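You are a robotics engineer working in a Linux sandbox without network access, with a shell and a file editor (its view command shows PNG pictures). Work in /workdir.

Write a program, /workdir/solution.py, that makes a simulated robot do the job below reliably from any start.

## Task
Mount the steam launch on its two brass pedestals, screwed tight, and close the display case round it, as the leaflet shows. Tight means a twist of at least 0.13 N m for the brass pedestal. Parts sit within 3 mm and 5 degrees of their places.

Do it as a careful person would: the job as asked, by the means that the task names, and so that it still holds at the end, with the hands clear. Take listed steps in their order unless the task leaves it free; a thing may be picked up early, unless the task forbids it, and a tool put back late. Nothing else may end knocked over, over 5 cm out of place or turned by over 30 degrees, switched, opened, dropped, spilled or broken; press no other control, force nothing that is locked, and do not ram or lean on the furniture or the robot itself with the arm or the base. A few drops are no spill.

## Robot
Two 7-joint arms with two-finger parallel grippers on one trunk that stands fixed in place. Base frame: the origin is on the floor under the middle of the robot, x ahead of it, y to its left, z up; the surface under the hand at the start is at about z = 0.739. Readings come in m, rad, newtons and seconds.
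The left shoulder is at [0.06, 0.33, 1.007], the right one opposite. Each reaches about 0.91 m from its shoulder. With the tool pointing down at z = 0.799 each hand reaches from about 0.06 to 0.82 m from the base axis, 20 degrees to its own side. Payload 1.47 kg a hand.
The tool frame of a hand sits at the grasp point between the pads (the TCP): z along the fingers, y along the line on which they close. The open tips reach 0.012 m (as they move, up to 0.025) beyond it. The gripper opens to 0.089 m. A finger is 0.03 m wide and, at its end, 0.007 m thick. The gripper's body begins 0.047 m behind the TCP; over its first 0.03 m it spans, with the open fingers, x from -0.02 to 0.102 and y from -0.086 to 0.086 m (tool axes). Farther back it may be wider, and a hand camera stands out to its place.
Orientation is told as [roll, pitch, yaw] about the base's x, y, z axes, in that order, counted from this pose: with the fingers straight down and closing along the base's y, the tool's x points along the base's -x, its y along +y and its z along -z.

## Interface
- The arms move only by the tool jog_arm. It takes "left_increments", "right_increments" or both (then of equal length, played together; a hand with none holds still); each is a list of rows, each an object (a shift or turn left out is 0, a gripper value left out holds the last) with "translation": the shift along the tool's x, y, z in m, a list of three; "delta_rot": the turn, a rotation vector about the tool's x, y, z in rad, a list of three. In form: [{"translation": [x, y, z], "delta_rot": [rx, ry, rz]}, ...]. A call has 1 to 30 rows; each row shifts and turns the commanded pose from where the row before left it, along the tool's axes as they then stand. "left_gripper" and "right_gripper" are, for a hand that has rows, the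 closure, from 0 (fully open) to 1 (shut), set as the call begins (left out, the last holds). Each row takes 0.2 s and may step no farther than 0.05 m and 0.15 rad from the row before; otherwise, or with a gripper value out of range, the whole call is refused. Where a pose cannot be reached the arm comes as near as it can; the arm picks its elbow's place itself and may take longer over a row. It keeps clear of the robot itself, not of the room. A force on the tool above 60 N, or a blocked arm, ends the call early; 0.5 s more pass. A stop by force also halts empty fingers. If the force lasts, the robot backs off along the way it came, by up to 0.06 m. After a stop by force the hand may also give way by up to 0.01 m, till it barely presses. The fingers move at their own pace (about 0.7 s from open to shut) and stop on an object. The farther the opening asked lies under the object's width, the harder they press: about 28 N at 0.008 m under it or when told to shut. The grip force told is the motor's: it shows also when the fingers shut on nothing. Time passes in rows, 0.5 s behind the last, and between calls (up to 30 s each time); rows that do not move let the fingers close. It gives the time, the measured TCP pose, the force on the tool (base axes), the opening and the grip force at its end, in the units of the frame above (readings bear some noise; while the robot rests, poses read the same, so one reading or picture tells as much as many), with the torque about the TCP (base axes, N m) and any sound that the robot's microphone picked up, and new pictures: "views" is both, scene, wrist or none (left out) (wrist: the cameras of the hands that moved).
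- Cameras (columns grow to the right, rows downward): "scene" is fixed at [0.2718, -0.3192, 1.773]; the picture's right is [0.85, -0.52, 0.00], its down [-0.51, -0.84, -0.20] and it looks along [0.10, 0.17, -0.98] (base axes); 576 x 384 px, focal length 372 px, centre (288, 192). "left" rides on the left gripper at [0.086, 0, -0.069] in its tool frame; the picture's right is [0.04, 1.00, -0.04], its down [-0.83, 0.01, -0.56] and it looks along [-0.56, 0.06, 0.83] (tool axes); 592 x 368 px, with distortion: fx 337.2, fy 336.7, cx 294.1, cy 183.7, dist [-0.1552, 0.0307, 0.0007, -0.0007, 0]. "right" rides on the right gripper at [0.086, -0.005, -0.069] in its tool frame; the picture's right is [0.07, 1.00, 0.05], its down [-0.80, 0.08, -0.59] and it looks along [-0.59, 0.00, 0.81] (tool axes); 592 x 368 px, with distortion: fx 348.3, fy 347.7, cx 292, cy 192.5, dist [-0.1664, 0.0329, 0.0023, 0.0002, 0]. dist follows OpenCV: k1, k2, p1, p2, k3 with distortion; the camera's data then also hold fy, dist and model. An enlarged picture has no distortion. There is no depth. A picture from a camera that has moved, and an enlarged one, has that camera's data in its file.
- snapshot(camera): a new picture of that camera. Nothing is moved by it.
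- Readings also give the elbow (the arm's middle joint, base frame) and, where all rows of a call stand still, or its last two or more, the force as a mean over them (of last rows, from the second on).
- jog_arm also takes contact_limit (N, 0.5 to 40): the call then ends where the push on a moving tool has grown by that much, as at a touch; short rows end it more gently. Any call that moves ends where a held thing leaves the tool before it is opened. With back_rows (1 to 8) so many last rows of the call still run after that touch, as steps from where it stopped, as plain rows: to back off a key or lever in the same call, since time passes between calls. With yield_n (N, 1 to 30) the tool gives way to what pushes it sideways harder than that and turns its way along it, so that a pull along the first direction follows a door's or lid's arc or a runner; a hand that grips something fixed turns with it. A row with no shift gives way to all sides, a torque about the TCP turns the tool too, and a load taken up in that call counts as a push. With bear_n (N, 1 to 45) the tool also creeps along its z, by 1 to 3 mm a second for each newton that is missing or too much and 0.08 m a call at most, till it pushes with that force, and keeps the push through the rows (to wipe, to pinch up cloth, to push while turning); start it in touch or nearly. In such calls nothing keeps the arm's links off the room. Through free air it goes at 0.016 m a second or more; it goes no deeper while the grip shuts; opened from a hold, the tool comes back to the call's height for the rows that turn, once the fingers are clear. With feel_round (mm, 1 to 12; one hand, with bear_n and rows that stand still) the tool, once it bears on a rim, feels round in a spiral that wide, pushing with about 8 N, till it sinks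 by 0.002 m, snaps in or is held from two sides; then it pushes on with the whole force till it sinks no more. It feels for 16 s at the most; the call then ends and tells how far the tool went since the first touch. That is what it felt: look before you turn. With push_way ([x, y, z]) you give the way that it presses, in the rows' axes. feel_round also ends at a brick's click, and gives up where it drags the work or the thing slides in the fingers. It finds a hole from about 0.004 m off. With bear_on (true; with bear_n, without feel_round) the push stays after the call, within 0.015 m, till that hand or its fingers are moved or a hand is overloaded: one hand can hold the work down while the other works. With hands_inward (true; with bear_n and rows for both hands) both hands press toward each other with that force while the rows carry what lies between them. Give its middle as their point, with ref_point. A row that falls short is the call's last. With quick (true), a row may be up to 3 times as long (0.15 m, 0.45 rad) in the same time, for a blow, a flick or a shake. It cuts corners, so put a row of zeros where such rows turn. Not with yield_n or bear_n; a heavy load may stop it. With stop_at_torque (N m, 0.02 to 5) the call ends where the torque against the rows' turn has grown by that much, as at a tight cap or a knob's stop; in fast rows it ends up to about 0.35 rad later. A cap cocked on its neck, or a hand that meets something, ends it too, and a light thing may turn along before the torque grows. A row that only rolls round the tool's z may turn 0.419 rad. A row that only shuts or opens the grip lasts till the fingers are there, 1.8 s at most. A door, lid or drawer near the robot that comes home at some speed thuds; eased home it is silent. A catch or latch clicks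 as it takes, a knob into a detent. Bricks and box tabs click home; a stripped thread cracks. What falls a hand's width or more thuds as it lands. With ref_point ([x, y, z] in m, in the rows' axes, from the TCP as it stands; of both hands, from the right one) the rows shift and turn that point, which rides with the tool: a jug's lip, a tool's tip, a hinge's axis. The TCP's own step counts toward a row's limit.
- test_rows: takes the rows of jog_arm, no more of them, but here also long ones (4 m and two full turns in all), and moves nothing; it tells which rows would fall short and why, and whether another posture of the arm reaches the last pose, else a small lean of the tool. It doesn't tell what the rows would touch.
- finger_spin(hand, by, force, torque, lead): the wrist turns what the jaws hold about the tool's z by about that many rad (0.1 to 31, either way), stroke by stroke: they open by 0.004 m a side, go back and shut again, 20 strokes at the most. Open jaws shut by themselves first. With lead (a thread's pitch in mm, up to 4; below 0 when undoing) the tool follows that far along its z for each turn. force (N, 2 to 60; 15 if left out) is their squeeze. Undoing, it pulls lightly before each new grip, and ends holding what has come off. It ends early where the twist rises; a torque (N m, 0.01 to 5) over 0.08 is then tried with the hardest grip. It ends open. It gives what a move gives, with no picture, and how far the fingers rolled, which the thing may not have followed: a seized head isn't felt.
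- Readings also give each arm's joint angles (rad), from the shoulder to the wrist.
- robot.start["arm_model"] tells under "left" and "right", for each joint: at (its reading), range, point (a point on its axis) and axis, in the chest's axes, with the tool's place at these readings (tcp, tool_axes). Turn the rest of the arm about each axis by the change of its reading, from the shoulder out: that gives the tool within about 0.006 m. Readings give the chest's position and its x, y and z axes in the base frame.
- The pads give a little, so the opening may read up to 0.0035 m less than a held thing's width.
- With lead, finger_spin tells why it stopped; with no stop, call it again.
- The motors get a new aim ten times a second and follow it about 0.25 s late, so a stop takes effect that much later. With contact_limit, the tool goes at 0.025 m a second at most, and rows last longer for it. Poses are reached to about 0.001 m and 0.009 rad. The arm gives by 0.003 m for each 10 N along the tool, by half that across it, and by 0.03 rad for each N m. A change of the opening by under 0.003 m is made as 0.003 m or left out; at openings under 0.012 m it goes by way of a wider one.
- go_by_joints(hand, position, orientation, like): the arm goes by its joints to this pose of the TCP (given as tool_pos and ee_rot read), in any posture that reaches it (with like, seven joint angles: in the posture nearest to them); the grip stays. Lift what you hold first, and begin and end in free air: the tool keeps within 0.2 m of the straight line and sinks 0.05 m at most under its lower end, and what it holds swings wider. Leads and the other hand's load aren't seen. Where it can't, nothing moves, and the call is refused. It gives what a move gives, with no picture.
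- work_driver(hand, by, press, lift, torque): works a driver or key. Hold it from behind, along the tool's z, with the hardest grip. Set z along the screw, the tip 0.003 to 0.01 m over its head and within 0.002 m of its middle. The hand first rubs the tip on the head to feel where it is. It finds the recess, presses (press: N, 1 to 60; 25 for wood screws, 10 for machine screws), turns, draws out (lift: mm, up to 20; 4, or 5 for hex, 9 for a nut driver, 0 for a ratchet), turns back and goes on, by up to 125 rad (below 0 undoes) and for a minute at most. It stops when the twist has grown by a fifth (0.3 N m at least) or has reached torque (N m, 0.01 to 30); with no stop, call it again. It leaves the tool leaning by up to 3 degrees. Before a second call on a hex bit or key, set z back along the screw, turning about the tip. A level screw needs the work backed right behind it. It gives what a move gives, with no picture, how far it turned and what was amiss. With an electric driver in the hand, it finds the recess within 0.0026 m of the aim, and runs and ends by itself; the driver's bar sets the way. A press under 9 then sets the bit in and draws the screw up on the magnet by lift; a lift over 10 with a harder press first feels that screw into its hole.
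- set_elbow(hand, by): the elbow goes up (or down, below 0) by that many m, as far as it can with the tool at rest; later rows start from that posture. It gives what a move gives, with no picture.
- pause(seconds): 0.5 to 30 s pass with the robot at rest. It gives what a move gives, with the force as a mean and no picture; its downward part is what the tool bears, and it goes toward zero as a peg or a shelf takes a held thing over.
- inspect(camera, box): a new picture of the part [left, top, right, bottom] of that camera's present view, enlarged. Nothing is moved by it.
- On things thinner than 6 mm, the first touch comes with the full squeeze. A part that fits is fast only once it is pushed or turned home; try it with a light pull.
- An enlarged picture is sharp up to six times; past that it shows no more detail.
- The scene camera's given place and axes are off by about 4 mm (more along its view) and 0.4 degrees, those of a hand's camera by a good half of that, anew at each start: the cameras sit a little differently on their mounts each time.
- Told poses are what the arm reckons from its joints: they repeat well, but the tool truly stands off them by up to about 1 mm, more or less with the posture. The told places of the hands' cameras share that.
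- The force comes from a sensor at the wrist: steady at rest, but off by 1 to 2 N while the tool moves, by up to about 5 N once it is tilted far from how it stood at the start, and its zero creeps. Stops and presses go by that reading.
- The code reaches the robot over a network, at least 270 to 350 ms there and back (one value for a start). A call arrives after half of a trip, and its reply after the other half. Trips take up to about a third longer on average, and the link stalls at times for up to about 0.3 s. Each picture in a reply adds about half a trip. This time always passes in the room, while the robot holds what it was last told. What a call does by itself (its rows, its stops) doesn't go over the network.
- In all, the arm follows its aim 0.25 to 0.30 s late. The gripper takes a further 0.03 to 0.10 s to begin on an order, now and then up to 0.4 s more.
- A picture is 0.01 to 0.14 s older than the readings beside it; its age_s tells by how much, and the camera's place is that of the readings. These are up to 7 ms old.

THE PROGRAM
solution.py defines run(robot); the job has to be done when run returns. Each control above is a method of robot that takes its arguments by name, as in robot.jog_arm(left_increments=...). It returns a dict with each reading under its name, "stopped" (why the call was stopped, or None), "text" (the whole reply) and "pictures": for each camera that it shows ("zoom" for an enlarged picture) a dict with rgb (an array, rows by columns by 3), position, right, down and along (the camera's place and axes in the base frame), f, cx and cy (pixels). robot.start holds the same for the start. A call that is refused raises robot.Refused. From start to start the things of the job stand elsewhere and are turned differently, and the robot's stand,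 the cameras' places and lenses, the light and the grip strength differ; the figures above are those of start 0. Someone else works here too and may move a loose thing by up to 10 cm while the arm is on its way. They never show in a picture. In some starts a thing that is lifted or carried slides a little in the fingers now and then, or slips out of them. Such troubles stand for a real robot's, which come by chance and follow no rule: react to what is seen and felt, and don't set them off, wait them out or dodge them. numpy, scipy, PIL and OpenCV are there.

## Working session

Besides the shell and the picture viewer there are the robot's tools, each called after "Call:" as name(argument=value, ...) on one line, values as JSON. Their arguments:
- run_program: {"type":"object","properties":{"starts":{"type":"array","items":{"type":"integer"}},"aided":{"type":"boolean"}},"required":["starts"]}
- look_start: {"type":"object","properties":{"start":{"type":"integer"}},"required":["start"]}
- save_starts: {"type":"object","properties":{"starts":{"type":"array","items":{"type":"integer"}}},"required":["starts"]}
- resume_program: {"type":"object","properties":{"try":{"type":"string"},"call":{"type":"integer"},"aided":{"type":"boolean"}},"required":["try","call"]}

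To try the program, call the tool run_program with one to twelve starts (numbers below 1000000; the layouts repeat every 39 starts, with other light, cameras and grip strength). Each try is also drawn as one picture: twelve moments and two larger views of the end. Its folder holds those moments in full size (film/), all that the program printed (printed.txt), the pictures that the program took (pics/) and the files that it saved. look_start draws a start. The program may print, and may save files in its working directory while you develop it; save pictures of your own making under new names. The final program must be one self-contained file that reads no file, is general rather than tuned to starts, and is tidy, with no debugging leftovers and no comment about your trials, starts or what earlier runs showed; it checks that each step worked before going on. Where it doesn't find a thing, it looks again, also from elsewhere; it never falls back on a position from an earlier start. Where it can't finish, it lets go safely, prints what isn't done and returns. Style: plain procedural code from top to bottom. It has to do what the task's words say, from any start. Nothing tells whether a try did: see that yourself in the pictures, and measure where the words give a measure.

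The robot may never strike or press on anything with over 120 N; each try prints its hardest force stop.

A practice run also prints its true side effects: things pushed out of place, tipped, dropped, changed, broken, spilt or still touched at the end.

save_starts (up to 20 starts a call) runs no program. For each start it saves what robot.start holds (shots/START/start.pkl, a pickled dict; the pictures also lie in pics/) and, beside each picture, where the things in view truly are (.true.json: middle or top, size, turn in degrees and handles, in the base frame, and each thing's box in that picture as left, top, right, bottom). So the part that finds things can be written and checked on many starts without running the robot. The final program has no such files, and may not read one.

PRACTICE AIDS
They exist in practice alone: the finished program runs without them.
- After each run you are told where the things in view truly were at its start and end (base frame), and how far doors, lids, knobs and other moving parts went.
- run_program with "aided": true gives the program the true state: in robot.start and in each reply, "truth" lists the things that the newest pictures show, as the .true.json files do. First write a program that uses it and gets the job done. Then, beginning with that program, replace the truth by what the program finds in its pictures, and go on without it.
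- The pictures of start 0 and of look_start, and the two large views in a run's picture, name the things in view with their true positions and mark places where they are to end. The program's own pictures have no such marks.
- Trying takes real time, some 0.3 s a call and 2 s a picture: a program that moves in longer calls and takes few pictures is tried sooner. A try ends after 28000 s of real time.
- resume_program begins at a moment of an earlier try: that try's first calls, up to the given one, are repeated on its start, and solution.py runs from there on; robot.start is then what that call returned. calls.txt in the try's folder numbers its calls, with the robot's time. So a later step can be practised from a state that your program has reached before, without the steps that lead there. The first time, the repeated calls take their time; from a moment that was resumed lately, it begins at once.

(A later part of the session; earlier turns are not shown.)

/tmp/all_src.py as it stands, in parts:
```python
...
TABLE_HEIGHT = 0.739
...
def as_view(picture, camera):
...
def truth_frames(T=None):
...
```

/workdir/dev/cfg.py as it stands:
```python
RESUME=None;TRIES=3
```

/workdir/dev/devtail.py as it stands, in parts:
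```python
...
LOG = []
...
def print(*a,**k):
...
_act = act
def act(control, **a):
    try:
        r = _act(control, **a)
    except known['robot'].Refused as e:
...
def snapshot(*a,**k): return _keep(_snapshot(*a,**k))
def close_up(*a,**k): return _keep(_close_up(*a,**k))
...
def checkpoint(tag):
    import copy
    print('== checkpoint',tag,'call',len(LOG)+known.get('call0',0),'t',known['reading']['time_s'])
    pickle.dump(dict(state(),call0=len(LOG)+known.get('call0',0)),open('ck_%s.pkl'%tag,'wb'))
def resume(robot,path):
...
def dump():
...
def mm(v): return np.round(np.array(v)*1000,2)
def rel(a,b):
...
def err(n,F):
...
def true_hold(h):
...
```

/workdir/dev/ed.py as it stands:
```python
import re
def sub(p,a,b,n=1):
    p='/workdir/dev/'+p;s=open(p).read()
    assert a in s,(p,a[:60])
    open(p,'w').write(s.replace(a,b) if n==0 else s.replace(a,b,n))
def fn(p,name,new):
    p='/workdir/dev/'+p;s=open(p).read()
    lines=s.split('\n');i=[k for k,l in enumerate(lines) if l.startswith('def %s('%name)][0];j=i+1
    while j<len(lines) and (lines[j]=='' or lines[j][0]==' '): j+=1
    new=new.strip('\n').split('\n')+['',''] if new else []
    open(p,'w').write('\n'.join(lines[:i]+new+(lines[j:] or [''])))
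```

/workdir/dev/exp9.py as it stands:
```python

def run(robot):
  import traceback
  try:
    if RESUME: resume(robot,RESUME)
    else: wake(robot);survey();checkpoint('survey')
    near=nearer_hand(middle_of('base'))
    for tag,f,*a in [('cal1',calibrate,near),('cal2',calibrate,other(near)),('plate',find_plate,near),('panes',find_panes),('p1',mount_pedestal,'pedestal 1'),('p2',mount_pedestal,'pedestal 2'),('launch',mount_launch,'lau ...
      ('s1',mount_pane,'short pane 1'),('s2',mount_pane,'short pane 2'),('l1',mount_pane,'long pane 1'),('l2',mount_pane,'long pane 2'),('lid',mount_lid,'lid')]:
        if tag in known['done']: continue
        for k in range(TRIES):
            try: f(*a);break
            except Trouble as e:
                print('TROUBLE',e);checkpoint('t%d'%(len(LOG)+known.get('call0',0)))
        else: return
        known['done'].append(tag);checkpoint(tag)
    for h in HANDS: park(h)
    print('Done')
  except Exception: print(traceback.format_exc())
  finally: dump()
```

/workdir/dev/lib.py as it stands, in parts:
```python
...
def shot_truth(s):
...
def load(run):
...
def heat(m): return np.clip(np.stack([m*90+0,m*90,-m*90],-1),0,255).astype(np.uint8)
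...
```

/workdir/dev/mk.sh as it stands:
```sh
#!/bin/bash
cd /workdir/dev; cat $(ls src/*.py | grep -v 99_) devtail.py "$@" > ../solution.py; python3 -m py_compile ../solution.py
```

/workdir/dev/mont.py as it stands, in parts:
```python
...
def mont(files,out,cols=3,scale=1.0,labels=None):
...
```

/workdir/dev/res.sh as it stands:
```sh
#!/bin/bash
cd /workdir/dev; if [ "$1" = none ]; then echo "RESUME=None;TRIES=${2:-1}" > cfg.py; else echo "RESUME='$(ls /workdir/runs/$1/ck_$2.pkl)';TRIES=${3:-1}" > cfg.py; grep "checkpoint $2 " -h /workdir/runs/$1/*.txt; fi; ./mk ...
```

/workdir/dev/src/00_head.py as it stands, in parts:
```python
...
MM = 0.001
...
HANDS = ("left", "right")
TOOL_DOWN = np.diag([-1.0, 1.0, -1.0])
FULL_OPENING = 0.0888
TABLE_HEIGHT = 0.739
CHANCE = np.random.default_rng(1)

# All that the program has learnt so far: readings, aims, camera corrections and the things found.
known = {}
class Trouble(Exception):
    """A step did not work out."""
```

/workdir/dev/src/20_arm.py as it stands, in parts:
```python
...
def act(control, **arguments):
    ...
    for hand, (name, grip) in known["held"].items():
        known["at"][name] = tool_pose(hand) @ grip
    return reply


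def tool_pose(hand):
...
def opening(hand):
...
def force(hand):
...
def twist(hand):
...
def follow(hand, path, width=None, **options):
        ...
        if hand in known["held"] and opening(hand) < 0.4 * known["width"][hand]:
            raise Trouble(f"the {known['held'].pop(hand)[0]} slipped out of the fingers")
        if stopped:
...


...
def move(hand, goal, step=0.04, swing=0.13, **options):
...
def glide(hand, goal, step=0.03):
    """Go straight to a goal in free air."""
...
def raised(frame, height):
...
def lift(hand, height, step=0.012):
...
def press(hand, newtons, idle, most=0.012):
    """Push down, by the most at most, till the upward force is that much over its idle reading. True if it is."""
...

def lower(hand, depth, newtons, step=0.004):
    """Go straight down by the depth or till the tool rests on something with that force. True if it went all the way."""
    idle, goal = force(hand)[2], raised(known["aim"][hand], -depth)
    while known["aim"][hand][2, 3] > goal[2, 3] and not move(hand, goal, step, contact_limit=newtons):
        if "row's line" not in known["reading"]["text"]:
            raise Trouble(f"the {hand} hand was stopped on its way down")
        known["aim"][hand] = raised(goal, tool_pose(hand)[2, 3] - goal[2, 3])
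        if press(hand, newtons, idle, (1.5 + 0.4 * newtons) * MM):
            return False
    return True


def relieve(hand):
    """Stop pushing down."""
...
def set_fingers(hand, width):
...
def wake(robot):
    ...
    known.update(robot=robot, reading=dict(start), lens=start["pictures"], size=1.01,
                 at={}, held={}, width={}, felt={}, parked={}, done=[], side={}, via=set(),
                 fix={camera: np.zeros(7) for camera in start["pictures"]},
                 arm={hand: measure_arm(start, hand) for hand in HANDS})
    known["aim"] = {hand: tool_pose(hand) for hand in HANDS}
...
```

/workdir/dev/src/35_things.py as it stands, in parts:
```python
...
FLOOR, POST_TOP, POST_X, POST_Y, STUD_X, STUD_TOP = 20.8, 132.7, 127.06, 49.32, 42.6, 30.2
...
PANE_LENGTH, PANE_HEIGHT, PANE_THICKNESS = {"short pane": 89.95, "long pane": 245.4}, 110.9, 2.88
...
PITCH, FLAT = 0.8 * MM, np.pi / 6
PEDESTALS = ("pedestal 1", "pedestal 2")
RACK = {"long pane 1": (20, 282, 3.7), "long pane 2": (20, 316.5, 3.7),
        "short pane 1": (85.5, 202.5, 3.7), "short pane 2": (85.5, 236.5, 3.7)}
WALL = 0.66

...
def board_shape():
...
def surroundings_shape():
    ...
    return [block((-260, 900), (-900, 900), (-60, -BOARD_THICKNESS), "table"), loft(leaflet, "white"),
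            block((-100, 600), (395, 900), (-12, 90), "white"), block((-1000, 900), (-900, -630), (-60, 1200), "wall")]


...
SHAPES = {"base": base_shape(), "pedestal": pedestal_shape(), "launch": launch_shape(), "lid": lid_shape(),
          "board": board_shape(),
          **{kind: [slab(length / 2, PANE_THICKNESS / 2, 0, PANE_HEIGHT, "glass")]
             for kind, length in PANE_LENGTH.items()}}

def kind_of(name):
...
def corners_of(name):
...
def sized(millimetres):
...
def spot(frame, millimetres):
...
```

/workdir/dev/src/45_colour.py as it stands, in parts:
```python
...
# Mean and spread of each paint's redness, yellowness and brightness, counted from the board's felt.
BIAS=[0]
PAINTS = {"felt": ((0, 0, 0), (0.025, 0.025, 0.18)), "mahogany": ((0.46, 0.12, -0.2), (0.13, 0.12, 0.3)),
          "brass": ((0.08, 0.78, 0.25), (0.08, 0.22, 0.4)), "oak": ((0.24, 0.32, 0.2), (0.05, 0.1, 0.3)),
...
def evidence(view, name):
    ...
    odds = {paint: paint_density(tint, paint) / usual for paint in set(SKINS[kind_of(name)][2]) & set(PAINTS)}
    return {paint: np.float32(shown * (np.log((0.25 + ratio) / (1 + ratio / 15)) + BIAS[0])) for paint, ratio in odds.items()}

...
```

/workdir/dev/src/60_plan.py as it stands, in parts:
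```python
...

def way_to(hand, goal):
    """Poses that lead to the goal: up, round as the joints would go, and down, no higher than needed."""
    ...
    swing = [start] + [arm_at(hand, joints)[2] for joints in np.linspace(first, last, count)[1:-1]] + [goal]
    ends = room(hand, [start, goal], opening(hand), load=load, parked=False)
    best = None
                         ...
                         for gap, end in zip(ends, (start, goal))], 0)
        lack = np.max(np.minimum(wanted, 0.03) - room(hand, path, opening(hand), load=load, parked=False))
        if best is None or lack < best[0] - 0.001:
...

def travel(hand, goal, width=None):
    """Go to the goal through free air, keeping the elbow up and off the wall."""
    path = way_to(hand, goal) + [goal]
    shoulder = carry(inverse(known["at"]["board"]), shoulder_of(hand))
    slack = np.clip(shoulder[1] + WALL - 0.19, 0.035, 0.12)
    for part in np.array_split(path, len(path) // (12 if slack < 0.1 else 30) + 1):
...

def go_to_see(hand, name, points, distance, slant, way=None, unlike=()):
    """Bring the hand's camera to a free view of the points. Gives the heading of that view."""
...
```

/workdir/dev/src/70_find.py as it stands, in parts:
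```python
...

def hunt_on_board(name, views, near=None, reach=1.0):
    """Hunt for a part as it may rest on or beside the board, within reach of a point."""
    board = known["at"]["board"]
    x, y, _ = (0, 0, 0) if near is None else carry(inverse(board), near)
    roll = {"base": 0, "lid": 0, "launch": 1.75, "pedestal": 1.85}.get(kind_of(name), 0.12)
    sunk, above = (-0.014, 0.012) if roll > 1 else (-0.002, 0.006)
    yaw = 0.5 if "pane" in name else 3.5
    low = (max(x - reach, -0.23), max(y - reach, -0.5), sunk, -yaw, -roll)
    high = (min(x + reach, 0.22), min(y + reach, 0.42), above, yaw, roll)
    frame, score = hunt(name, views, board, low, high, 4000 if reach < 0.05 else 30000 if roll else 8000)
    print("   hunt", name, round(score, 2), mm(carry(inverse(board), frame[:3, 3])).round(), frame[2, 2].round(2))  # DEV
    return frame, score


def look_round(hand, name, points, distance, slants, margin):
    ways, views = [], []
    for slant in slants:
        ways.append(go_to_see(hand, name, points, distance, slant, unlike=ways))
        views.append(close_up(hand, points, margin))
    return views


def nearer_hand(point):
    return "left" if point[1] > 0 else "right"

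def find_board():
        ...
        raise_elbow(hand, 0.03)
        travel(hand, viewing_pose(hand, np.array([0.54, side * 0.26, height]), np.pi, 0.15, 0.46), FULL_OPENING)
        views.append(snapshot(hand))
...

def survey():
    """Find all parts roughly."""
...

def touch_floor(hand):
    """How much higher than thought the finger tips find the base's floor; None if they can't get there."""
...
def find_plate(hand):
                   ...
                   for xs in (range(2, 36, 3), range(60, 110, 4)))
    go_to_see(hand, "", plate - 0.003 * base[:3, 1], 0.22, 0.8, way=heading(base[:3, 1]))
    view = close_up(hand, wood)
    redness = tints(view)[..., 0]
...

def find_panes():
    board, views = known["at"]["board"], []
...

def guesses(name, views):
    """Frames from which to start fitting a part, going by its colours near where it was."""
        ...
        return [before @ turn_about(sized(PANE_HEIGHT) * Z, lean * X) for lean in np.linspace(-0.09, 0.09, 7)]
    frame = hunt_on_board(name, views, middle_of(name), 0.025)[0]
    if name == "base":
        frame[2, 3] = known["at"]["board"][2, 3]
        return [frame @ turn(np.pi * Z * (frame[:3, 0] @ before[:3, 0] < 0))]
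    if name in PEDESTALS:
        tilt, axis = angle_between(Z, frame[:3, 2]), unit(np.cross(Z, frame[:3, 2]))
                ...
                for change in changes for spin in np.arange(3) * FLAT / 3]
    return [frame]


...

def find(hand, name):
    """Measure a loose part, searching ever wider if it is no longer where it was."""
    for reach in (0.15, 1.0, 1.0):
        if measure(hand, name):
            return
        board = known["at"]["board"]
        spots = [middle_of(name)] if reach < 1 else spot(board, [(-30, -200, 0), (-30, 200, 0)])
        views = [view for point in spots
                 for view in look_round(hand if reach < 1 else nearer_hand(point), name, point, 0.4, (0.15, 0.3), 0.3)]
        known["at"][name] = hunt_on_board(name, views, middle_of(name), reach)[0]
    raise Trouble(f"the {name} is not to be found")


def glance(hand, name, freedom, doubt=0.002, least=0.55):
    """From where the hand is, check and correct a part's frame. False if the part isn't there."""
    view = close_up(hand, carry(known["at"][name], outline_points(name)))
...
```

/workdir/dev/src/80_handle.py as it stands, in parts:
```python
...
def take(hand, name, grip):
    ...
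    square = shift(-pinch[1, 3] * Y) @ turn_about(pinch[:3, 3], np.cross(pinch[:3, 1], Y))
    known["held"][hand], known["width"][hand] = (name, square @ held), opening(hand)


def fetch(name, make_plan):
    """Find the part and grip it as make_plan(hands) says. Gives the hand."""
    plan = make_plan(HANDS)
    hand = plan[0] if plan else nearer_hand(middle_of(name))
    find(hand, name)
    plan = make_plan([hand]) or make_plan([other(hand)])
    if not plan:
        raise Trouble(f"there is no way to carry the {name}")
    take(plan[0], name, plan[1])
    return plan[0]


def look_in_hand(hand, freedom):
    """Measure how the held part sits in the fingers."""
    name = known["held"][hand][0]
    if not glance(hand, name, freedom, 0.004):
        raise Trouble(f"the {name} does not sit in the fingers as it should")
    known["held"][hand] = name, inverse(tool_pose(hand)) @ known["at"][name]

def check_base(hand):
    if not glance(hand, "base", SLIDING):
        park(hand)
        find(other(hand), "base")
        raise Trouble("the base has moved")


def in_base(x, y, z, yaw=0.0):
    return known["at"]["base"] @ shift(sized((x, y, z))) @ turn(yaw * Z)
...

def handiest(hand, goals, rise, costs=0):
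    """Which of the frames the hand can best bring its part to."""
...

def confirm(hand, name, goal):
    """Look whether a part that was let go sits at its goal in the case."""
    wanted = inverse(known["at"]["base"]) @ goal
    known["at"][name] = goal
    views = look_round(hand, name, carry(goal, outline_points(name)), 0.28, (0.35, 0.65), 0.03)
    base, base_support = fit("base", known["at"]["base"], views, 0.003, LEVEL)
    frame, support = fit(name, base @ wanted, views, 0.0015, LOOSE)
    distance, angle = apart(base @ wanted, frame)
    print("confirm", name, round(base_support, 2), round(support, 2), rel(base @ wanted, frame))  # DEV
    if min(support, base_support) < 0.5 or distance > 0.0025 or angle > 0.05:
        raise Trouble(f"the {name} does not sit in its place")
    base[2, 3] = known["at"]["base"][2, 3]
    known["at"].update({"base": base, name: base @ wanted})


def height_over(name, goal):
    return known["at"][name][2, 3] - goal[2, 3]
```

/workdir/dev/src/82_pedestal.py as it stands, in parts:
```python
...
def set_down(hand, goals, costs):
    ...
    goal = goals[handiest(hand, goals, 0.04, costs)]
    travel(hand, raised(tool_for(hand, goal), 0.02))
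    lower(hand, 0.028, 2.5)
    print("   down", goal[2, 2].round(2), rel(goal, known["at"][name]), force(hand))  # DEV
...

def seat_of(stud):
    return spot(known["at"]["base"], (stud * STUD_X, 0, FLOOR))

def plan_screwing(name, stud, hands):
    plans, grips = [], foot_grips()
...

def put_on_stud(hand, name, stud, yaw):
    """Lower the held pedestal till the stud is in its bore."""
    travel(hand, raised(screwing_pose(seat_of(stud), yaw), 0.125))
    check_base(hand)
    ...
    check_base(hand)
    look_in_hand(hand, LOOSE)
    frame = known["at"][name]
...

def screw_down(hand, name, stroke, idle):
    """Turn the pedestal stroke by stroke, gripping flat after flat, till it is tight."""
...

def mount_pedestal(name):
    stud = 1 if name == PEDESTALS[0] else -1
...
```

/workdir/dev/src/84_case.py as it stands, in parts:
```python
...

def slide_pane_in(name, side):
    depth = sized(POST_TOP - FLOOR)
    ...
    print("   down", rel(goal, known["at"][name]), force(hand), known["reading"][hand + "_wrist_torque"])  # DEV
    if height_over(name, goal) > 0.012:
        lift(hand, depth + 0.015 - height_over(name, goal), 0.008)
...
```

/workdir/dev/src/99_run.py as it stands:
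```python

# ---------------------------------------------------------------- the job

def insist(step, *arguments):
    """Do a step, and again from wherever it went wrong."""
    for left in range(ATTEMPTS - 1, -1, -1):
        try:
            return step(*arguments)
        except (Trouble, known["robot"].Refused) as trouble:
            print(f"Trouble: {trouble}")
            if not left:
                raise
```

```bash
cd /workdir/dev; cp -r src /tmp/src_026; python3 - <<'E'
from ed import *
sub('src/45_colour.py','BIAS=[0]\n','')
sub('src/45_colour.py','shown * (np.log((0.25 + ratio) / (1 + ratio / 15)) + BIAS[0]))','shown * np.log((9 + 36 * ratio) / (15 + ratio)))')

# things
sub('src/35_things.py','WALL = 0.66','WALL = 630')
sub('src/35_things.py','''            block((-100, 600), (395, 900), (-12, 90), "white"), block((-1000, 900), (-900, -630), (-60, 1200), "wall")]''',
'''            block((-100, 600), (395, 900), (-12, 90), "white"),
            block((-1000, 900), (-900, -WALL), (-60, 1200), "wall")]''')
sub('src/35_things.py','''          "board": board_shape(),
          **{kind: [slab(length / 2, PANE_THICKNESS / 2, 0, PANE_HEIGHT, "glass")]
             for kind, length in PANE_LENGTH.items()}}''','''          "board": board_shape(),
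          **{kind + part: [slab(length / 2, PANE_THICKNESS / 2, low, PANE_HEIGHT, "glass")]
             for kind, length in PANE_LENGTH.items() for part, low in (("", 0), (" rim", PANE_HEIGHT - 0.01))}}''')
sub('src/35_things.py','PEDESTALS = ("pedestal 1", "pedestal 2")','PEDESTALS = {"pedestal 1": 1, "pedestal 2": -1}')

# arm
sub('src/20_arm.py','''        known["at"][name] = tool_pose(hand) @ grip
''','''        known["at"][name] = tool_pose(hand) @ grip
    for name, seat in known["mounted"].items():
        known["at"][name] = known["at"]["base"] @ seat
''')
sub('src/20_arm.py','''            raise Trouble(f"the {known['held'].pop(hand)[0]} slipped out of the fingers")''',
'''            name = known["held"].pop(hand)[0]
            known["lost"].add(name)
            raise Trouble(f"the {name} slipped out of the fingers")''')
fn('src/20_arm.py','lower','''
def lower(hand, depth, newtons, step=0.004):
    """Go straight down by the depth or till the tool rests on something. True if it went all the way."""
    idle, goal = force(hand)[2], raised(known["aim"][hand], -depth)
    while known["aim"][hand][2, 3] > goal[2, 3] and not move(hand, goal, step, contact_limit=newtons):
        if "row's line" not in known["reading"]["text"]:
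            raise Trouble(f"the {hand} hand was stopped on its way down")
        height = tool_pose(hand)[2, 3]
        known["aim"][hand] = raised(goal, height - goal[2, 3])
        if press(hand, newtons, idle, (1.5 + 0.4 * newtons) * MM) or tool_pose(hand)[2, 3] > height - MM:
            return False
    return True
''')
sub('src/20_arm.py','''at={}, held={}, width={}, felt={}, parked={}, done=[], side={}, via=set(),''','''at={}, held={}, width={}, taken={}, mounted={}, lost=set(), felt={}, parked={}, side={}, via=set(),
                 done=[],  # DEV''')

# plan
sub('src/60_plan.py','shoulder[1] + WALL - 0.19','shoulder[1] + WALL * MM - 0.16')
sub('src/60_plan.py','def way_to(hand, goal):','def way_to(hand, goal, width):')
sub('src/60_plan.py','[start, goal], opening(hand), load','[start, goal], width, load')
sub('src/60_plan.py','room(hand, path, opening(hand), load','room(hand, path, width, load')
sub('src/60_plan.py','''    path = way_to(hand, goal) + [goal]
''','''    if width and width > opening(hand) + 0.003:
        rise_clear(hand, width)
    path = way_to(hand, goal, width or opening(hand)) + [goal]
''')
sub('src/60_plan.py','def travel(','''def rise_clear(hand, width):
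    """Go up till the fingers have room to open that wide."""
    heights = np.arange(0, 0.2, 0.01)
    free = room(hand, [raised(known["aim"][hand], height) for height in heights], width, parked=False) > 0.008
    if free.argmax():
        lift(hand, heights[free.argmax()], 0.02)


def travel(''')
s=open('src/60_plan.py').read()
i=s.index('def go_to_see(')
s=s[:i]+'''def best_view(hand, name, points, distance, slant, ways=(), unlike=()):
    """The tool pose and heading of a free view of the points, near one of the ways; None if there is none."""
    points = np.reshape(points, (-1, 3))
    headings = np.arange(0, 6.2, np.pi / 12) + sum(ways[:1])
    options = np.array([(way, max(slant + more, 0.05), distance + farther) for way in headings
                        for more in (0, -0.2, 0.2, 0.4) for farther in (0, 0.05, 0.12, 0.2)])
    poses = np.array([viewing_pose(hand, points.mean(0), *option) for option in options])
    easy = ease(hand, poses)
    usable = np.flatnonzero((easy > 0.1) & (room(hand, poses, FULL_OPENING, parked=False) > 0.025))
    if not len(usable):
        return None
    options, poses = options[usable], poses[usable]
    cost = 0.12 * effort(hand, poses) - 0.3 * easy[usable] + 1.5 * np.abs(options[:, 1] - slant) + 4 * options[:, 2]
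    if ways:
        cost += np.abs(wrap(options[:, :1] - ways)).min(1)
    for earlier in unlike:
        cost += 1.5 * np.maximum(0, 1.4 - np.abs(wrap(options[:, 0] - earlier)))
    for i in np.argsort(cost)[:40]:
        view = {"told": poses[i] @ known["mount"][hand], "camera": hand}
        cost[i] -= 3 * (1 - np.mean(np.any([behind(view, points, *thing) for thing in things_but(name)], 0)))
    return poses[cost.argmin()], options[cost.argmin(), 0]


def go_to_see(hand, name, *wishes, **more):
    """Bring the hand's camera, or else the other one, to its best view. Gives that hand and the view's heading."""
    for looker in (hand, other(hand)):
        if looker not in known["held"]:
            park(other(looker))
            if view := best_view(looker, name, *wishes, **more):
                travel(looker, view[0], FULL_OPENING)
                return looker, view[1]
    known["lost"].add(name)
    raise Trouble(f"there is no view of the {name}")


'''
open('src/60_plan.py','w').write(s)

# find
p='src/70_find.py'
fn(p,'hunt_on_board','''
def hunt_on_board(name, views, near=None, reach=1.0):
    """The frame in which a part most likely rests on or beside the board, within reach of a point."""
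    board = known["at"]["board"]
    x, y, _ = (0, 0, 0) if near is None else carry(inverse(board), near)
    roll = {"base": 0, "lid": 0, "launch": 2.2, "pedestal": 1.85}.get(kind_of(name), 0.12)
    sunk, above = (-0.014, 0.026) if roll > 1 else (-0.002, 0.006)
    yaw = 0.5 if "pane" in name else 3.5
    low = (max(x - reach, -0.23), max(y - reach, -0.5), sunk, -yaw, -roll)
    high = (min(x + reach, 0.22), min(y + reach, 0.42), above, yaw, roll)
    frame, score = hunt(name, views, board, low, high, 6000 if reach < 0.05 else 30000 if roll else 8000)
    print("   hunt", name, round(score, 2), mm(carry(inverse(board), frame[:3, 3])).round(), frame[2, 2].round(2))  # DEV
    if name == "base":
        frame[2, 3] = board[2, 3]
        frame = frame @ turn(np.pi * Z * (frame[:3, 0] @ known["at"].get(name, frame)[:3, 0] < 0))
    return frame
''')
fn(p,'look_round','''
def look_round(hand, name, points, distance, slants, margin):
    """Enlarged pictures of the points from different sides."""
    ways, views = [], []
    for slant in slants:
        hand, way = go_to_see(hand, name, points, distance, slant, unlike=ways)
        ways.append(way)
        views.append(close_up(hand, points, margin))
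    return views
''')
fn(p,'survey','''
def overview(swerve=0.0):
    """A picture of each half of the board, from above."""
    board, views = known["at"]["board"], []
    for hand, side in zip(HANDS, (1, -1)):
        way = heading(-board[:3, 0]) + side * swerve
        point = spot(board, (-70 + 60 * abs(swerve), side * (130 + 60 * abs(swerve)), 0))
        views.append(snapshot(go_to_see(hand, "board", point, 0.42, 0.2, ways=[way])[0]))
    return views


def place_roughly(names, views):
    for name in names:
        known["at"][name] = frame = hunt_on_board(name, views)
        if name in ("base", "lid", "launch"):
            frame, support = fit(name, frame, views, 0.005, LOOSE if name == "launch" else SLIDING)
            print("   rough", name, round(support, 2), rel(known["at"][name], frame))  # DEV
            if support > 0.6:
                known["at"][name] = frame


def survey():
    """Find all parts, and correct the hands' cameras."""
    known["at"] = {}
    views = find_board() + overview()
    known["at"]["board"] = board = fit("board", known["at"]["board"], views, 0.008, LEVEL, 0.03)[0]
    place_roughly(("base", "lid", "launch"), views)
    known["at"]["base"] = fit("base", known["at"]["base"], views, 0.006, LEVEL, 0.02)[0]
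    known["at"].update({name: board @ shift(sized(slot)) for name, slot in RACK.items()})
    hand = nearer_hand(middle_of("base"))
    calibrate(other(hand))
    calibrate(hand)
    known["at"]["board"] = fit("board", known["at"]["board"], views, 0.004, SLIDING)[0]
    place_roughly(("lid", "launch", *PEDESTALS), views)
    find_plate(hand)
    find_panes(list(RACK))
''')
sub(p,'''    go_to_see(hand, "", plate - 0.003 * base[:3, 1], 0.22, 0.8, way=heading(base[:3, 1]))
''','''    hand, _ = go_to_see(hand, "name plate", plate - 0.003 * base[:3, 1], 0.22, 0.8, ways=[heading(base[:3, 1])])
''')
fn(p,'find_panes','''
def find_panes(names):
    board, views = known["at"]["board"], []
    for way, slant in ((0.6, 0.4), (1.57, 0.5), (2.6, 0.4)):
        hand, _ = go_to_see("left", "rack", spot(board, (20, 250, 70)), 0.3, slant, ways=[way + heading(board[:3, 0])])
        views.append(snapshot(hand))
    for name in names:
        del known["at"][name]
    for name in names:
        frame = hunt_on_board(name, views, spot(board, (40, 250, 0)), 0.16)
        known["at"][name], support = fit(name, frame, views, 0.0015, LOOSE)
        print("  ", name, round(support, 2))  # DEV
''')
sub(p,'''    frame = hunt_on_board(name, views, middle_of(name), 0.025)[0]
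    if name == "base":
        frame[2, 3] = known["at"]["board"][2, 3]
        return [frame @ turn(np.pi * Z * (frame[:3, 0] @ before[:3, 0] < 0))]
''','''    frame = hunt_on_board(name, views, middle_of(name), 0.025)
''')
sub(p,'''    return [frame]
''','''    return [frame, before]
''')
fn(p,'find','''
def find(hand, name):
    """Measure a loose part; if it is no longer where it was, search the table from ever other sides."""
    for _ in range(3):
        if name in known["lost"]:
            if "pane" in name:
                find_panes([pane for pane in RACK if pane not in known["mounted"]])
            else:
                place_roughly([name], overview(CHANCE.uniform(-0.3, 0.3)) + overview(CHANCE.uniform(0.8, 1.5)))
            hand = nearer_hand(middle_of(name))
        known["lost"].add(name)
        if measure(hand, name):
            return known["lost"].remove(name)
    raise Trouble(f"the {name} is not to be found")
''')
# move survey after the functions that it uses
s=open('src/70_find.py').read()
i=s.index('def survey():');j=s.index('def touch_floor');sv=s[i:j];s=s[:i]+s[j:]
i=s.index('def guesses(');s=s[:i]+sv+s[i:]
open('src/70_find.py','w').write(s)

# handle
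p='src/80_handle.py'
sub(p,'''    known["held"][hand], known["width"][hand] = (name, square @ held), opening(hand)
''','''    known["held"][hand], known["width"][hand] = (name, square @ held), opening(hand)
    known["taken"][name] = known["at"][name]
    known["mounted"].pop(name, None)
''')
fn(p,'fetch','''
def fetch(name, make_plan):
    """Find the part and grip it as make_plan(hands) says. Gives the hand."""
    plan = make_plan(HANDS)
    if name not in known["mounted"]:
        find(plan[0] if plan else nearer_hand(middle_of(name)), name)
        plan = make_plan(HANDS)
    if not plan:
        raise Trouble(f"there is no way to carry the {name}")
    take(plan[0], name, plan[1])
    return plan[0]


def bring(hand, tool):
    park(other(hand))
    travel(hand, tool)
''')
fn(p,'look_in_hand','''
def look_in_hand(hand, freedom=LOOSE, view=None):
    """Measure how the held part sits in the fingers: it may have slid down or swung between them."""
    name = known["held"][hand][0]
    before, tool = known["at"][name], tool_pose(hand)
    view = view or close_up(hand, carry(raised(before, -0.003), outline_points(name)), 0.012)
    stride = 0.002 if name in PEDESTALS else 0.004
    swings = np.array([0, -1, 1, -2, 2, -3, 3]) * 2 * stride / np.ptp(corners_of(name), axis=0).max()
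    frame, support = before, 0
    for swing, drop in product(swings, stride * np.arange(7)):
        guess = turn_about(carry(tool, 0.015 * Z), swing * tool[:3, 1]) @ raised(before, -drop)
        fitted = fit(name, guess, [view], 0.45 * stride, freedom)
        if fitted[1] > support + 0.02:
            frame, support = fitted
        if support > (0.7 if swing else 0.92):
            break
    print("   in hand", name, round(support, 2), rel(before, frame), err(name, frame))  # DEV
    if support < 0.55:
        raise Trouble(f"the {name} does not sit in the fingers as it should")
    known["at"][name], known["held"][hand] = frame, (name, inverse(tool) @ frame)
''')
fn(p,'check_base','''
def check_base(hand):
    if not glance(hand, "base", SLIDING):
        find(other(hand), "base")
        raise Trouble("the base has moved")
''')
fn(p,'confirm','''
def confirm(hand, name, goal):
    """Look whether a part that was let go sits at its goal in the case. Of a pane, only the upper rim shows well."""
    seat = inverse(known["at"]["base"]) @ goal
    known["at"][name] = goal
    views = look_round(hand, name, carry(goal, outline_points(name)), 0.28, (0.35, 0.65), 0.03)
    base, base_support = fit("base", known["at"]["base"], views, 0.003, LEVEL)
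    part, freedom = (kind_of(name) + " rim", (0.002, 0.002, 0.01, 1e-5, 0.02, 0.1)) if "pane" in name else (name, LOOSE)
    frame, support = fit(part, base @ seat, views, 0.0015, freedom)
    distance, angle = apart(base @ seat, frame)
    print("confirm", name, round(base_support, 2), round(support, 2), rel(base @ seat, frame))  # DEV
    if min(support, base_support) < 0.5 or distance > 0.0028 or angle > 0.06:
        raise Trouble(f"the {name} does not sit in its place")
    base[2, 3] = known["at"]["base"][2, 3]
    known["at"].update({"base": base, name: base @ seat})
    known["mounted"][name] = seat
''')
sub(p,'def handiest(','''def put_back(hand):
    """Set the held part down where it was taken."""
    name = known["held"][hand][0]
    tool = tool_for(hand, known["taken"][name])
    bring(hand, raised(tool, 0.04))
    lower(hand, 0.048, 4)
    let_go(hand, 0.012, 0.05)


def handiest(''')

# pedestal
p='src/82_pedestal.py'
sub(p,'''    travel(hand, raised(tool_for(hand, goal), 0.02))
''','''    bring(hand, raised(tool_for(hand, goal), 0.02))
    true_hold(hand)  # DEV
''')
sub(p,'''    travel(hand, raised(screwing_pose(seat_of(stud), yaw), 0.125))''','''    bring(hand, raised(screwing_pose(seat_of(stud), yaw), 0.125))''')
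sub(p,'look_in_hand(hand, LOOSE)','look_in_hand(hand)')
fn(p,'screw_down','''
def screw_down(hand, name, stroke, idle, free):
    """Turn the pedestal stroke by stroke, gripping flat after flat, till it is tight. free tells if it is loose."""
    del known["held"][hand]
    known["aim"][hand] = tool = tool_pose(hand)
    ready = turn_about(carry(tool, 0.02 * Z), np.cross(tool[:3, 2], -Z)) @ tool
    centred = screwing_pose(known["at"][name][:3, 3] - 0.5 * MM * Z, heading(tool[:3, 0]))
    if np.any(np.greater(apart(centred @ shift(0.02 * Z), tool @ shift(0.02 * Z)), (0.0018, 0.03))):
        set_fingers(hand, foot_width() + 0.01)
        move(hand, ready := centred)
    for _ in range(int(32 / stroke) + 6):
        if free:
            free = spin(hand, stroke, 0.15, 0.0008 + PITCH * stroke / 2 / np.pi, 3, width=0, stop_at_torque=0.07)
        elif tighten(hand, stroke, idle):
            return
        else:
            free = abs(twist(hand) - idle[1]) < 0.06
        print("   stroke", free, rel(ready, tool_pose(hand)), force(hand), twist(hand), opening(hand))  # DEV
        if abs(opening(hand) - foot_width()) > 0.002:
            raise Trouble(f"the {name} has come off its stud")
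        gone = (heading(ready[:3, 0]) - heading(tool_pose(hand)[:3, 0]) + 0.5) % (2 * np.pi) - 0.5
        back = np.round(gone / FLAT - 0.3) * FLAT
        spin(hand, -back, 0.4, -0.0008, 3, width=foot_width() + 0.01)
        ready, known["aim"][hand] = raised(ready, -PITCH * back / 2 / np.pi), tool_pose(hand)
        move(hand, ready @ turn((gone - back) * Z))
    raise Trouble(f"the {name} does not get tight")
''')
fn(p,'mount_pedestal','''
def on_stud(name):
    return upright(name) and np.linalg.norm(known["at"][name][:3, 3] - seat_of(name)) < 0.005


def take_pedestal(name):
    """Get the pedestal by its foot from above, standing it up first if need be. Gives the hand."""
    for _ in range(4):
        find(nearer_hand(middle_of(name)), name)
        if plan := upright(name) and plan_screwing(name):
            take(plan[0], name, plan[1])
            return plan[0]
        stand_up(name)
    raise Trouble(f"the {name} does not stay on its foot")


def mount_pedestal(name):
    if holder(name) and not upright(name):
        put_back(holder(name))
    hand = holder(name) or take_pedestal(name)
    first, stroke = stroke_for(hand, name)
    print("   sector", hand, first, stroke)  # DEV
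    idle, fresh = (force(hand)[2], twist(hand)), not on_stud(name)
    if fresh:
        lift(hand, 0.03)
        idle = force(hand)[2], twist(hand)
        put_on_stud(hand, name, first)
    screw_down(hand, name, stroke, idle, fresh)
    known["at"][name] = pose(tool_pose(hand)[:3, :3] @ TOOL_DOWN, seat_of(name))
    known["aim"][hand] = tool_pose(hand)
    set_fingers(hand, foot_width() + 0.012)
    lift(hand, 0.04)
    seen = glance(hand, "base", SLIDING) and glance(hand, name, (0.0005, 0.0005, 0.01, 1e-4, 1e-4, 0.2))
    lift(hand, 0.08, 0.03)
    if not seen or not on_stud(name):
        raise Trouble(f"the {name} does not sit on its stud")
    known["mounted"][name] = shift(sized((PEDESTALS[name] * STUD_X, 0, FLOOR)))
''')
fn(p,'seat_of','''
def seat_of(name):
    return spot(known["at"]["base"], (PEDESTALS[name] * STUD_X, 0, FLOOR))


def stroke_for(hand, name):
    """The heading at which the strokes begin, and their length: a whole number of the foot's flats."""
    first, size = free_sector(hand, seat_of(name))
    stroke = min(size // FLAT - 1, 6) * FLAT
    return first - (size - stroke - FLAT) / 2 - 0.2 * FLAT, stroke
''')
fn(p,'plan_screwing','''
def plan_screwing(name):
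    """The best hand and grip for taking an upright pedestal and screwing it down; None if there is no way."""
    plans, grips = [], foot_grips()
    tools = known["at"][name] @ np.array([grip["tool"] for grip in grips])
    for hand in HANDS:
        first, stroke = stroke_for(hand, name)
        merit = (merit_of(hand, tools, grips[0]["open"], [name]) - 0.05 * effort(hand, tools) + stroke
                 + ease(hand, raised(screwing_pose(seat_of(name), first - stroke / 2), 0.1))
                 + 10 * on_stud(name) * tools[:, :3, 0] @ level(first))
        if stroke > 0.9 * FLAT and merit.max() > -50:
            plans.append((merit.max(), hand, grips[merit.argmax()]))
    return max(plans, key=lambda plan: plan[0])[1:] if plans else None
''')
sub(p,'def put_on_stud(hand, name, stud, yaw):','def put_on_stud(hand, name, yaw):')
sub(p,'seat_of(stud)','seat_of(name)',0)

# case
p='src/84_case.py'
sub(p,'look_in_hand(hand, LOOSE)','look_in_hand(hand)',0)
sub(p,'    travel(hand, ','    bring(hand, ',0)
sub(p,'def slide_pane_in(','''def watch_pane(hand):
    """A hand's own camera sees its pane only edge on, so the other hand looks how it sits in the fingers."""
    name, looker = known["held"][hand][0], other(hand)
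    frame = known["at"][name]
    points = np.concatenate([carry(raised(frame, height), outline_points(name)) for height in (0, -0.04)])
    stand = best_view(looker, name, points, 0.26, 0.9, ways=[heading(side * frame[:3, 1]) for side in (-1, 1)])
    print("   watch", stand and (round(stand[1], 2), stand[0][:3, 3].round(2)))  # DEV
    if stand:
        travel(looker, stand[0], FULL_OPENING)
        view = close_up(looker, points, 0.025)
        park(looker)
        base, support = fit("base", known["at"]["base"], [view], 0.002, (0.002,) * 3 + (0.004,) * 3)
        print("   watch base", round(support, 2), rel(known["at"]["base"], base))  # DEV
        if support > 0.55:
            view["told"] = known["at"]["base"] @ inverse(base) @ view["told"]
        look_in_hand(hand, (0.01, 1e-5, 0.01, 1e-5, 0.2, 1e-5), view)


def slide_pane_in(''')
sub(p,'''    check_base(hand)
    goal = slot_frames(name, side)[way]
    glide(hand, raised(tool_for(hand, goal), depth + 0.015))
''','''    check_base(hand)
    watch_pane(hand)
    goal = slot_frames(name, side)[way]
    above = raised(tool_for(hand, goal), depth + 0.012)
    if above[2, 3] > known["aim"][hand][2, 3]:
        glide(hand, inward @ above)
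    glide(hand, above)
''')
sub(p,'''    bring(hand, shift(0.03 * unit((middle_of("base") - above[:3, 3]) * (1, 1, 0))) @ above)
''','''    inward = shift(-0.03 * side * known["at"]["base"][:3, int("long" in name)])
    bring(hand, inward @ above)
''')
sub(p,'if height_over(name, goal) > 0.012:','if height_over(name, goal) > 0.025:')

open('src/90_job.py','w').write('''

# ---------------------------------------------------------------- the job

def mount_pedestals():
    """The one that gave trouble last comes last: the other may be in its way."""
    for name in [name for name in known["order"] if name not in known["mounted"]]:
        mount_pedestal(name)


def back_off():
    """Stop pushing, and take an empty hand off whatever it is at."""
    for hand in HANDS:
        if known["parked"].get(hand) is not known["aim"][hand]:
            relieve(hand)
            if hand not in known["held"] and opening(hand) < 0.07:
                set_fingers(hand, opening(hand) + 0.008 * (known["reading"][hand + "_grasp_force"] > 5))
                rise_clear(hand, FULL_OPENING)
''')
sub('src/90_job.py','''    """The one that gave trouble last comes last: the other may be in its way."""
    for name in [name for name in known["order"] if name not in known["mounted"]]:
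        mount_pedestal(name)
''','''    """Begin with one that is held, else with the one that has been tried less: it may be in the other's way."""
    for name in sorted(PEDESTALS, key=lambda name: (not holder(name), known["tried"].count(name))):
        if name not in known["mounted"]:
            known["tried"].append(name)
            mount_pedestal(name)
            checkpoint("p" + name[-1])  # DEV
''')
sub('src/20_arm.py','''parked={}, side={}, via=set(),
''','''parked={},
                 tried=[], side={}, via=set(),
''')
open('src/90_job.py','a').write('''

def insist(step, *arguments):
    """Do a step, and again from wherever it went wrong; a part that gives trouble twice is taken anew."""
    held_through = 0
    for attempt in range(ATTEMPTS):
        try:
            if attempt:
                back_off()
                held_through = (held_through + 1) * len(known["held"])
                if held_through > 1:
                    held_through = 0
                    put_back(*known["held"])
            step(*arguments)
            return True
        except (Trouble, known["robot"].Refused) as trouble:
            print(f"Trouble: {trouble}")
            checkpoint("t%d" % (len(LOG) + known.get("call0", 0)))  # DEV
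    return False
''')
sub('src/00_head.py','TABLE_HEIGHT = 0.739\n','TABLE_HEIGHT = 0.739\nATTEMPTS = 8\n')
open('src/99_run.py','w').write('''

def clear_hands():
    for hand in [*known["held"], *HANDS]:
        try:
            back_off()
            put_back(hand) if hand in known["held"] else park(hand)
        except (Trouble, known["robot"].Refused) as trouble:
            print(f"Trouble: {trouble}")


def run(robot):
    wake(robot)
    steps = [(survey,), (mount_pedestals,), (mount_launch, "launch"),
             *((mount_pane, f"{kind} {number}") for kind in PANE_LENGTH for number in (1, 2)), (mount_lid, "lid")]
    for step in steps:
        if not insist(*step):
            break
    clear_hands()
    missing = [name for name in (*PEDESTALS, "launch", *RACK, "lid") if name not in known["mounted"]]
    print("Not done, still to be mounted: " + ", ".join(missing) if missing else "Done: the launch is in its case.")
''')
open('exp9.py','w').write('''
def run(robot):
  import traceback
  global ATTEMPTS
  ATTEMPTS=TRIES
  try:
    if RESUME: resume(robot,RESUME)
    else: wake(robot)
    if RESUME and 'ck_t' in RESUME: back_off()
    for tag,*a in [('survey',survey),('peds',mount_pedestals),('launch',mount_launch,'launch'),
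      ('s1',mount_pane,'short pane 1'),('s2',mount_pane,'short pane 2'),('l1',mount_pane,'long pane 1'),('l2',mount_pane,'long pane 2'),('lid',mount_lid,'lid')]:
        if tag in known['done']: continue
        if not insist(*a): return
        known['done'].append(tag);checkpoint(tag)
        if tag==UNTIL: return
    for h in HANDS: park(h)
    print('Done')
  except Exception: print(traceback.format_exc())
  finally: dump()
''')
open('res.sh','w').write('''#!/bin/bash
cd /workdir/dev; if [ "$1" = none ]; then echo "RESUME=None;TRIES=${2:-1};UNTIL='$3'" > cfg.py; else echo "RESUME='$(ls /workdir/runs/$1/ck_$2.pkl)';TRIES=${3:-1};UNTIL='$4'" > cfg.py; grep "checkpoint $2 " -h /workdir/runs/$1/*.txt; fi; ./mk.sh cfg.py exp9.py
''')
sub('devtail.py','''def act(control, **a):
''','''def act(control, **a):
    assert len(LOG)<1000,'too many calls'
''')
sub('devtail.py',"'t',known['reading']['time_s'])","'t',known['reading']['time_s'],'cpu',round(time.process_time()))")
E
./res.sh none 4; python3 -m pyflakes ../solution.py 2>&1 | head; cat t4.py
```

```text
python3.13: No module named pyflakes
from lib import *
import builtins,sys,lib
for s in map(int,sys.argv[1:]):
    st=pickle.load(open(f'/workdir/shots/{s}/start.pkl','rb'))
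    class R: start=st
    wake(R);T=shot_truth(s);known['at']=truth_frames(T);known['size']=[t for t in T if 'base' in t['name']][0]['size'][0]/.288
    known['calibrated']=set(HANDS);B=known['at']['base']
    print(s,'base',B[:3,3].round(3),round(np.degrees(heading(B[:3,0]))),'board',known['at']['board'][:2,3].round(3),round(np.degrees(heading(known['at']['board'][:3,0]))))
    known['at']['launch']=B@shift(sized((0,0,37.7)))
    for k,c in(('short pane',(POST_X,0,FLOOR)),('long pane',(0,POST_Y,FLOOR))):
        for i in(1,2):
            n='%s %d'%(k,i)
            if n not in known['at']: continue
            G=[B@turn(i*np.pi*Z)@shift(sized(c))@turn((j+.5*(k[0]=='s'))*np.pi*Z) for j in(0,1)]
            g=pane_grips(n);tools=np.array([x['tool'] for x in g]);co=np.array([x['cost'] for x in g]);w=g[0]['open']
            o=[]
            for h in HANDS:
                t=merit_of(h,known['at'][n]@tools,w,[n])-co
                p=np.max([merit_of(h,x@tools,w,[n],.125) for x in G],0)-co
                o.append('%s take %.1f (%d) put %.1f (%d)'%(h[0],t.max(),(t>-50).sum(),p.max(),(p>-50).sum()))
            print('  ',n,known['at'][n][:2,3].round(2),'->',G[0][:2,3].round(2),' | '.join(o))
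```

```bash
cd /workdir/dev; python3 - <<'E'
from ed import *
sub('src/70_find.py','    known["at"] = {}\n','')
E
cat > /tmp/a.py <<'E'
import sys;sys.path.insert(0,'/workdir/dev')
from lib import *
import lib
for run in ('026_start1','026_start2','025_start0'):
  V,L=load(run);known.update(mounted={})
  if run[:3]=='026':
    B=known['at']['board'];at=known['at'];known['at']={}
    views=[as_view(known["lens"][c],c) for c in known["lens"]] if not known['held'] else []
    F,s=hunt("board",views+V[:2],np.eye(4),(0.35,-0.25,TABLE_HEIGHT,-0.4,0),(0.65,0.3,TABLE_HEIGHT,0.4,0),4000);print('board',rel(B,F));known['at']=at
  for v in V:
    if not v['held'] or 'pane' in list(v['held'])[0]: continue
    n=list(v['held'])[0];h=v['camera'];known['at']=dict(v['at']);known['reading'].update(L[v['call']-1][2])
    lib.tool_pose=lambda h: v['tool']
    known['held']={h:(n,None)};t=time.time()
    try: look_in_hand(h,LOOSE,v)
    except Trouble as e: print(e)
    print(v['call'],round(time.time()-t,1))
  known['held']={}
E
python3 /tmp/a.py | paste -sd' ' | sed 's/   in hand/\n/g;s/board/\nboard/g'; ./res.sh none 4
```

```text
board [  0.45  -4.03 -10.32] mm [ 0.  -0.  -7.4] mrad 
 pedestal 1 0.96 [0.24 0.63 0.28] mm [  3.   -6.7 -34.6] mrad err [ 0.7 -0.3 -0.5] 123 0.0 
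 pedestal 1 0.97 [-0.23 -0.15 -0.39] mm [-2.8 -6.9 -9.7] mrad err [ 0.3  0.  -0.4] 125 0.0 
 pedestal 1 0.99 [-0.21 -0.09  0.13] mm [ 3.5 -6.9 22.9] mrad err [0.3 0.  0.1] 126 0.0 
 pedestal 1 0.95 [ 0.58 -0.58 -0.06] mm [ -1.1  -4.4 -10.1] mrad err [ 0.3  0.8 -0.1] 273 0.0 
 pedestal 1 0.98 [-0.39 -0.41 -0.37] mm [ -1.9  -5.6 -33.1] mrad err [ 0.3  0.5 -0.1] 275 0.0 
 pedestal 1 0.99 [-0.53 -0.32 -0.29] mm [ -5.8  -2.1 -15. ] mrad err [ 0.1  0.5 -0. ] 276 0.0 
 pedestal 2 0.92 [ 0.11 -0.07 -3.48] mm [ -0.4  18.8 -13.4] mrad err [-1.1  0.1 -1. ] 395 0.1 
 pedestal 2 0.96 [ 0.76 -0.18 -4.21] mm [ -0.5   6.9 -12.9] mrad err [-1.1 -0.1 -0.1] 397 0.0 
 pedestal 2 0.98 [ 0.48 -0.06 -3.57] mm [ 0.9  6.  -2.8] mrad err [-0.8 -0.1 -0.5] 398 0.0 
 launch 0.9 [-2.75  1.59 -5.39] mm [15.  41.6 -1.5] mrad err [-0.3  0.3 -0. ] 471 0.5 
 launch 0.91 [-2.78  1.41 -5.52] mm [12.3 42.4 -0.4] mrad err [-0.3  0.3 -0.1] 472 0.5 
 launch 0.94 [ 0.17 -0.76 -0.32] mm [-4.7  0.7  0.9] mrad err [-0.4  0.6  0.4] 474 0.1 
board [14.69 -4.34  6.1 ] mm [  0.   -0.  112.2] mrad 
 pedestal 1 0.96 [ 0.31 -0.99 -1.15] mm [  5.5   5.  -22.8] mrad err [ 0.8  0.4 -1. ] 85 0.0 
 pedestal 1 0.94 [-0.63 -0.47 -1.19] mm [  9.3   6.3 -27.7] mrad err [1.4 0.1 0.2] 87 0.1 
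 pedestal 1 0.98 [-0.76 -0.08 -1.01] mm [-1.8  0.6  3.4] mrad err [0.8 0.  0.4] 88 0.0 
 pedestal 2 0.99 [-0.11 -0.79 -0.37] mm [  9.3  -3.3 -24.4] mrad err [-1.1  0.2 -1.4] 158 0.0 
 pedestal 2 0.97 [-0.36 -0.83 -0.98] mm [ 8.6  2.3 -0.2] mrad err [-1.7  0.2 -1.2] 160 0.0 
 pedestal 2 0.98 [-0.2  -0.68 -0.49] mm [ 3.3 -1.8 13.3] mrad err [-1.5  0.2 -1.7] 161 0.0 
 launch 0.83 [-0.19  0.26 -0.1 ] mm [-5.6  0.1  3.9] mrad err [-1.   0.4 -0.8] 208 0.4 
 launch 0.81 [-0.31  0.32 -0.18] mm [-4.7  0.3  3.7] mrad err [-1.   0.5 -0.9] 209 0.4 
 launch 0.81 [-0.14 -0.53  0.34] mm [ 4.7 -0.2 -1.8] mrad err [-0.6 -0.1 -0.9] 211 0.4 
 lid 0.97 [ 0.29 -0.   -0.36] mm [-12.7  -2.1  -4. ] mrad err [-0.1  0.8  0. ] 100 0.1 
 lid 0.94 [-0.33 -0.01  0.2 ] mm [1.  0.8 0.1] mrad err [-0.1  0.8  0.1] 102 0.1 
 lid 0.94 [-0.15  0.01 -0.17] mm [-0.1  0.1 -0.1] mrad err [-0.1  0.6  1. ] 103 0.1
```

```bash
cd /workdir/dev; cat > /tmp/a.py <<'E'
import sys;sys.path.insert(0,'/workdir/dev')
from lib import *
import lib
ev=lib.evidence
ims=[]
for s in (1,2,3,4):
  V,L=load('026_start%d'%s);known.update(mounted={},held={},at={})
  B=truth_frames(shot_truth(s))['board']
  if B[0,0]<0: B=B@turn(np.pi*Z)
  known['reading'].update(left_grip_width=.0888,right_grip_width=.0888);known['size']=1.01
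  views=[as_view(known["lens"][c],c) for c in known["lens"]]+V[:2]
  for bias in (0,-.87):
    lib.evidence=lambda v,n:{k:np.where(m!=0,m+bias,0).astype(np.float32) for k,m in ev(v,n).items()}
    for r in range(2):
      F,sc=hunt("board",views,np.eye(4),(0.35,-0.25,TABLE_HEIGHT,-0.4,0),(0.65,0.3,TABLE_HEIGHT,0.4,0),4000);print(s,bias,rel(B,F))
  if s in(2,4): ims+=[v['rgb'][:368,:576] for v in views]+[heat(ev(v,'board')['felt'])[:368,:576] for v in views]
mont(ims,'/tmp/m.png',5,.55)
E
python3 /tmp/a.py
```

```text
1 0 [  1.19  -3.84 -10.58] mm [ 0.   0.  -8.3] mrad
1 0 [  1.15  -3.93 -10.58] mm [ 0.   0.  -9.9] mrad
1 -0.87 [  1.4   -3.68 -10.58] mm [ 0.   0.  -8.6] mrad
1 -0.87 [  1.7   -2.89 -10.58] mm [ 0.   0.  -6.7] mrad
2 0 [17.53 -3.76  5.92] mm [ 0.   0.  97.8] mrad
2 0 [16.99 -3.54  5.92] mm [  0.    0.  100.2] mrad
2 -0.87 [17.18 -2.67  5.92] mm [  0.    0.  102.4] mrad
2 -0.87 [  9.06 -10.67   5.92] mm [ 0.   0.  45.1] mrad
3 0 [-3.24 11.59  4.92] mm [ 0.   0.  -4.8] mrad
3 0 [-3.43 11.21  4.92] mm [  0.    0.  -10.9] mrad
3 -0.87 [-2.63 12.96  4.92] mm [ 0.  0. -2.] mrad
3 -0.87 [-2.44 13.05  4.92] mm [ 0.   0.  -2.7] mrad
4 0 [ 4.89  0.21 -4.08] mm [ 0.   0.  22.2] mrad
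4 0 [-0.67 10.28 -4.08] mm [ 0.   0.  16.4] mrad
4 -0.87 [-0.79 10.29 -4.08] mm [ 0.   0.  17.6] mrad
4 -0.87 [-0.48 10.32 -4.08] mm [ 0.   0.  15.1] mrad
```

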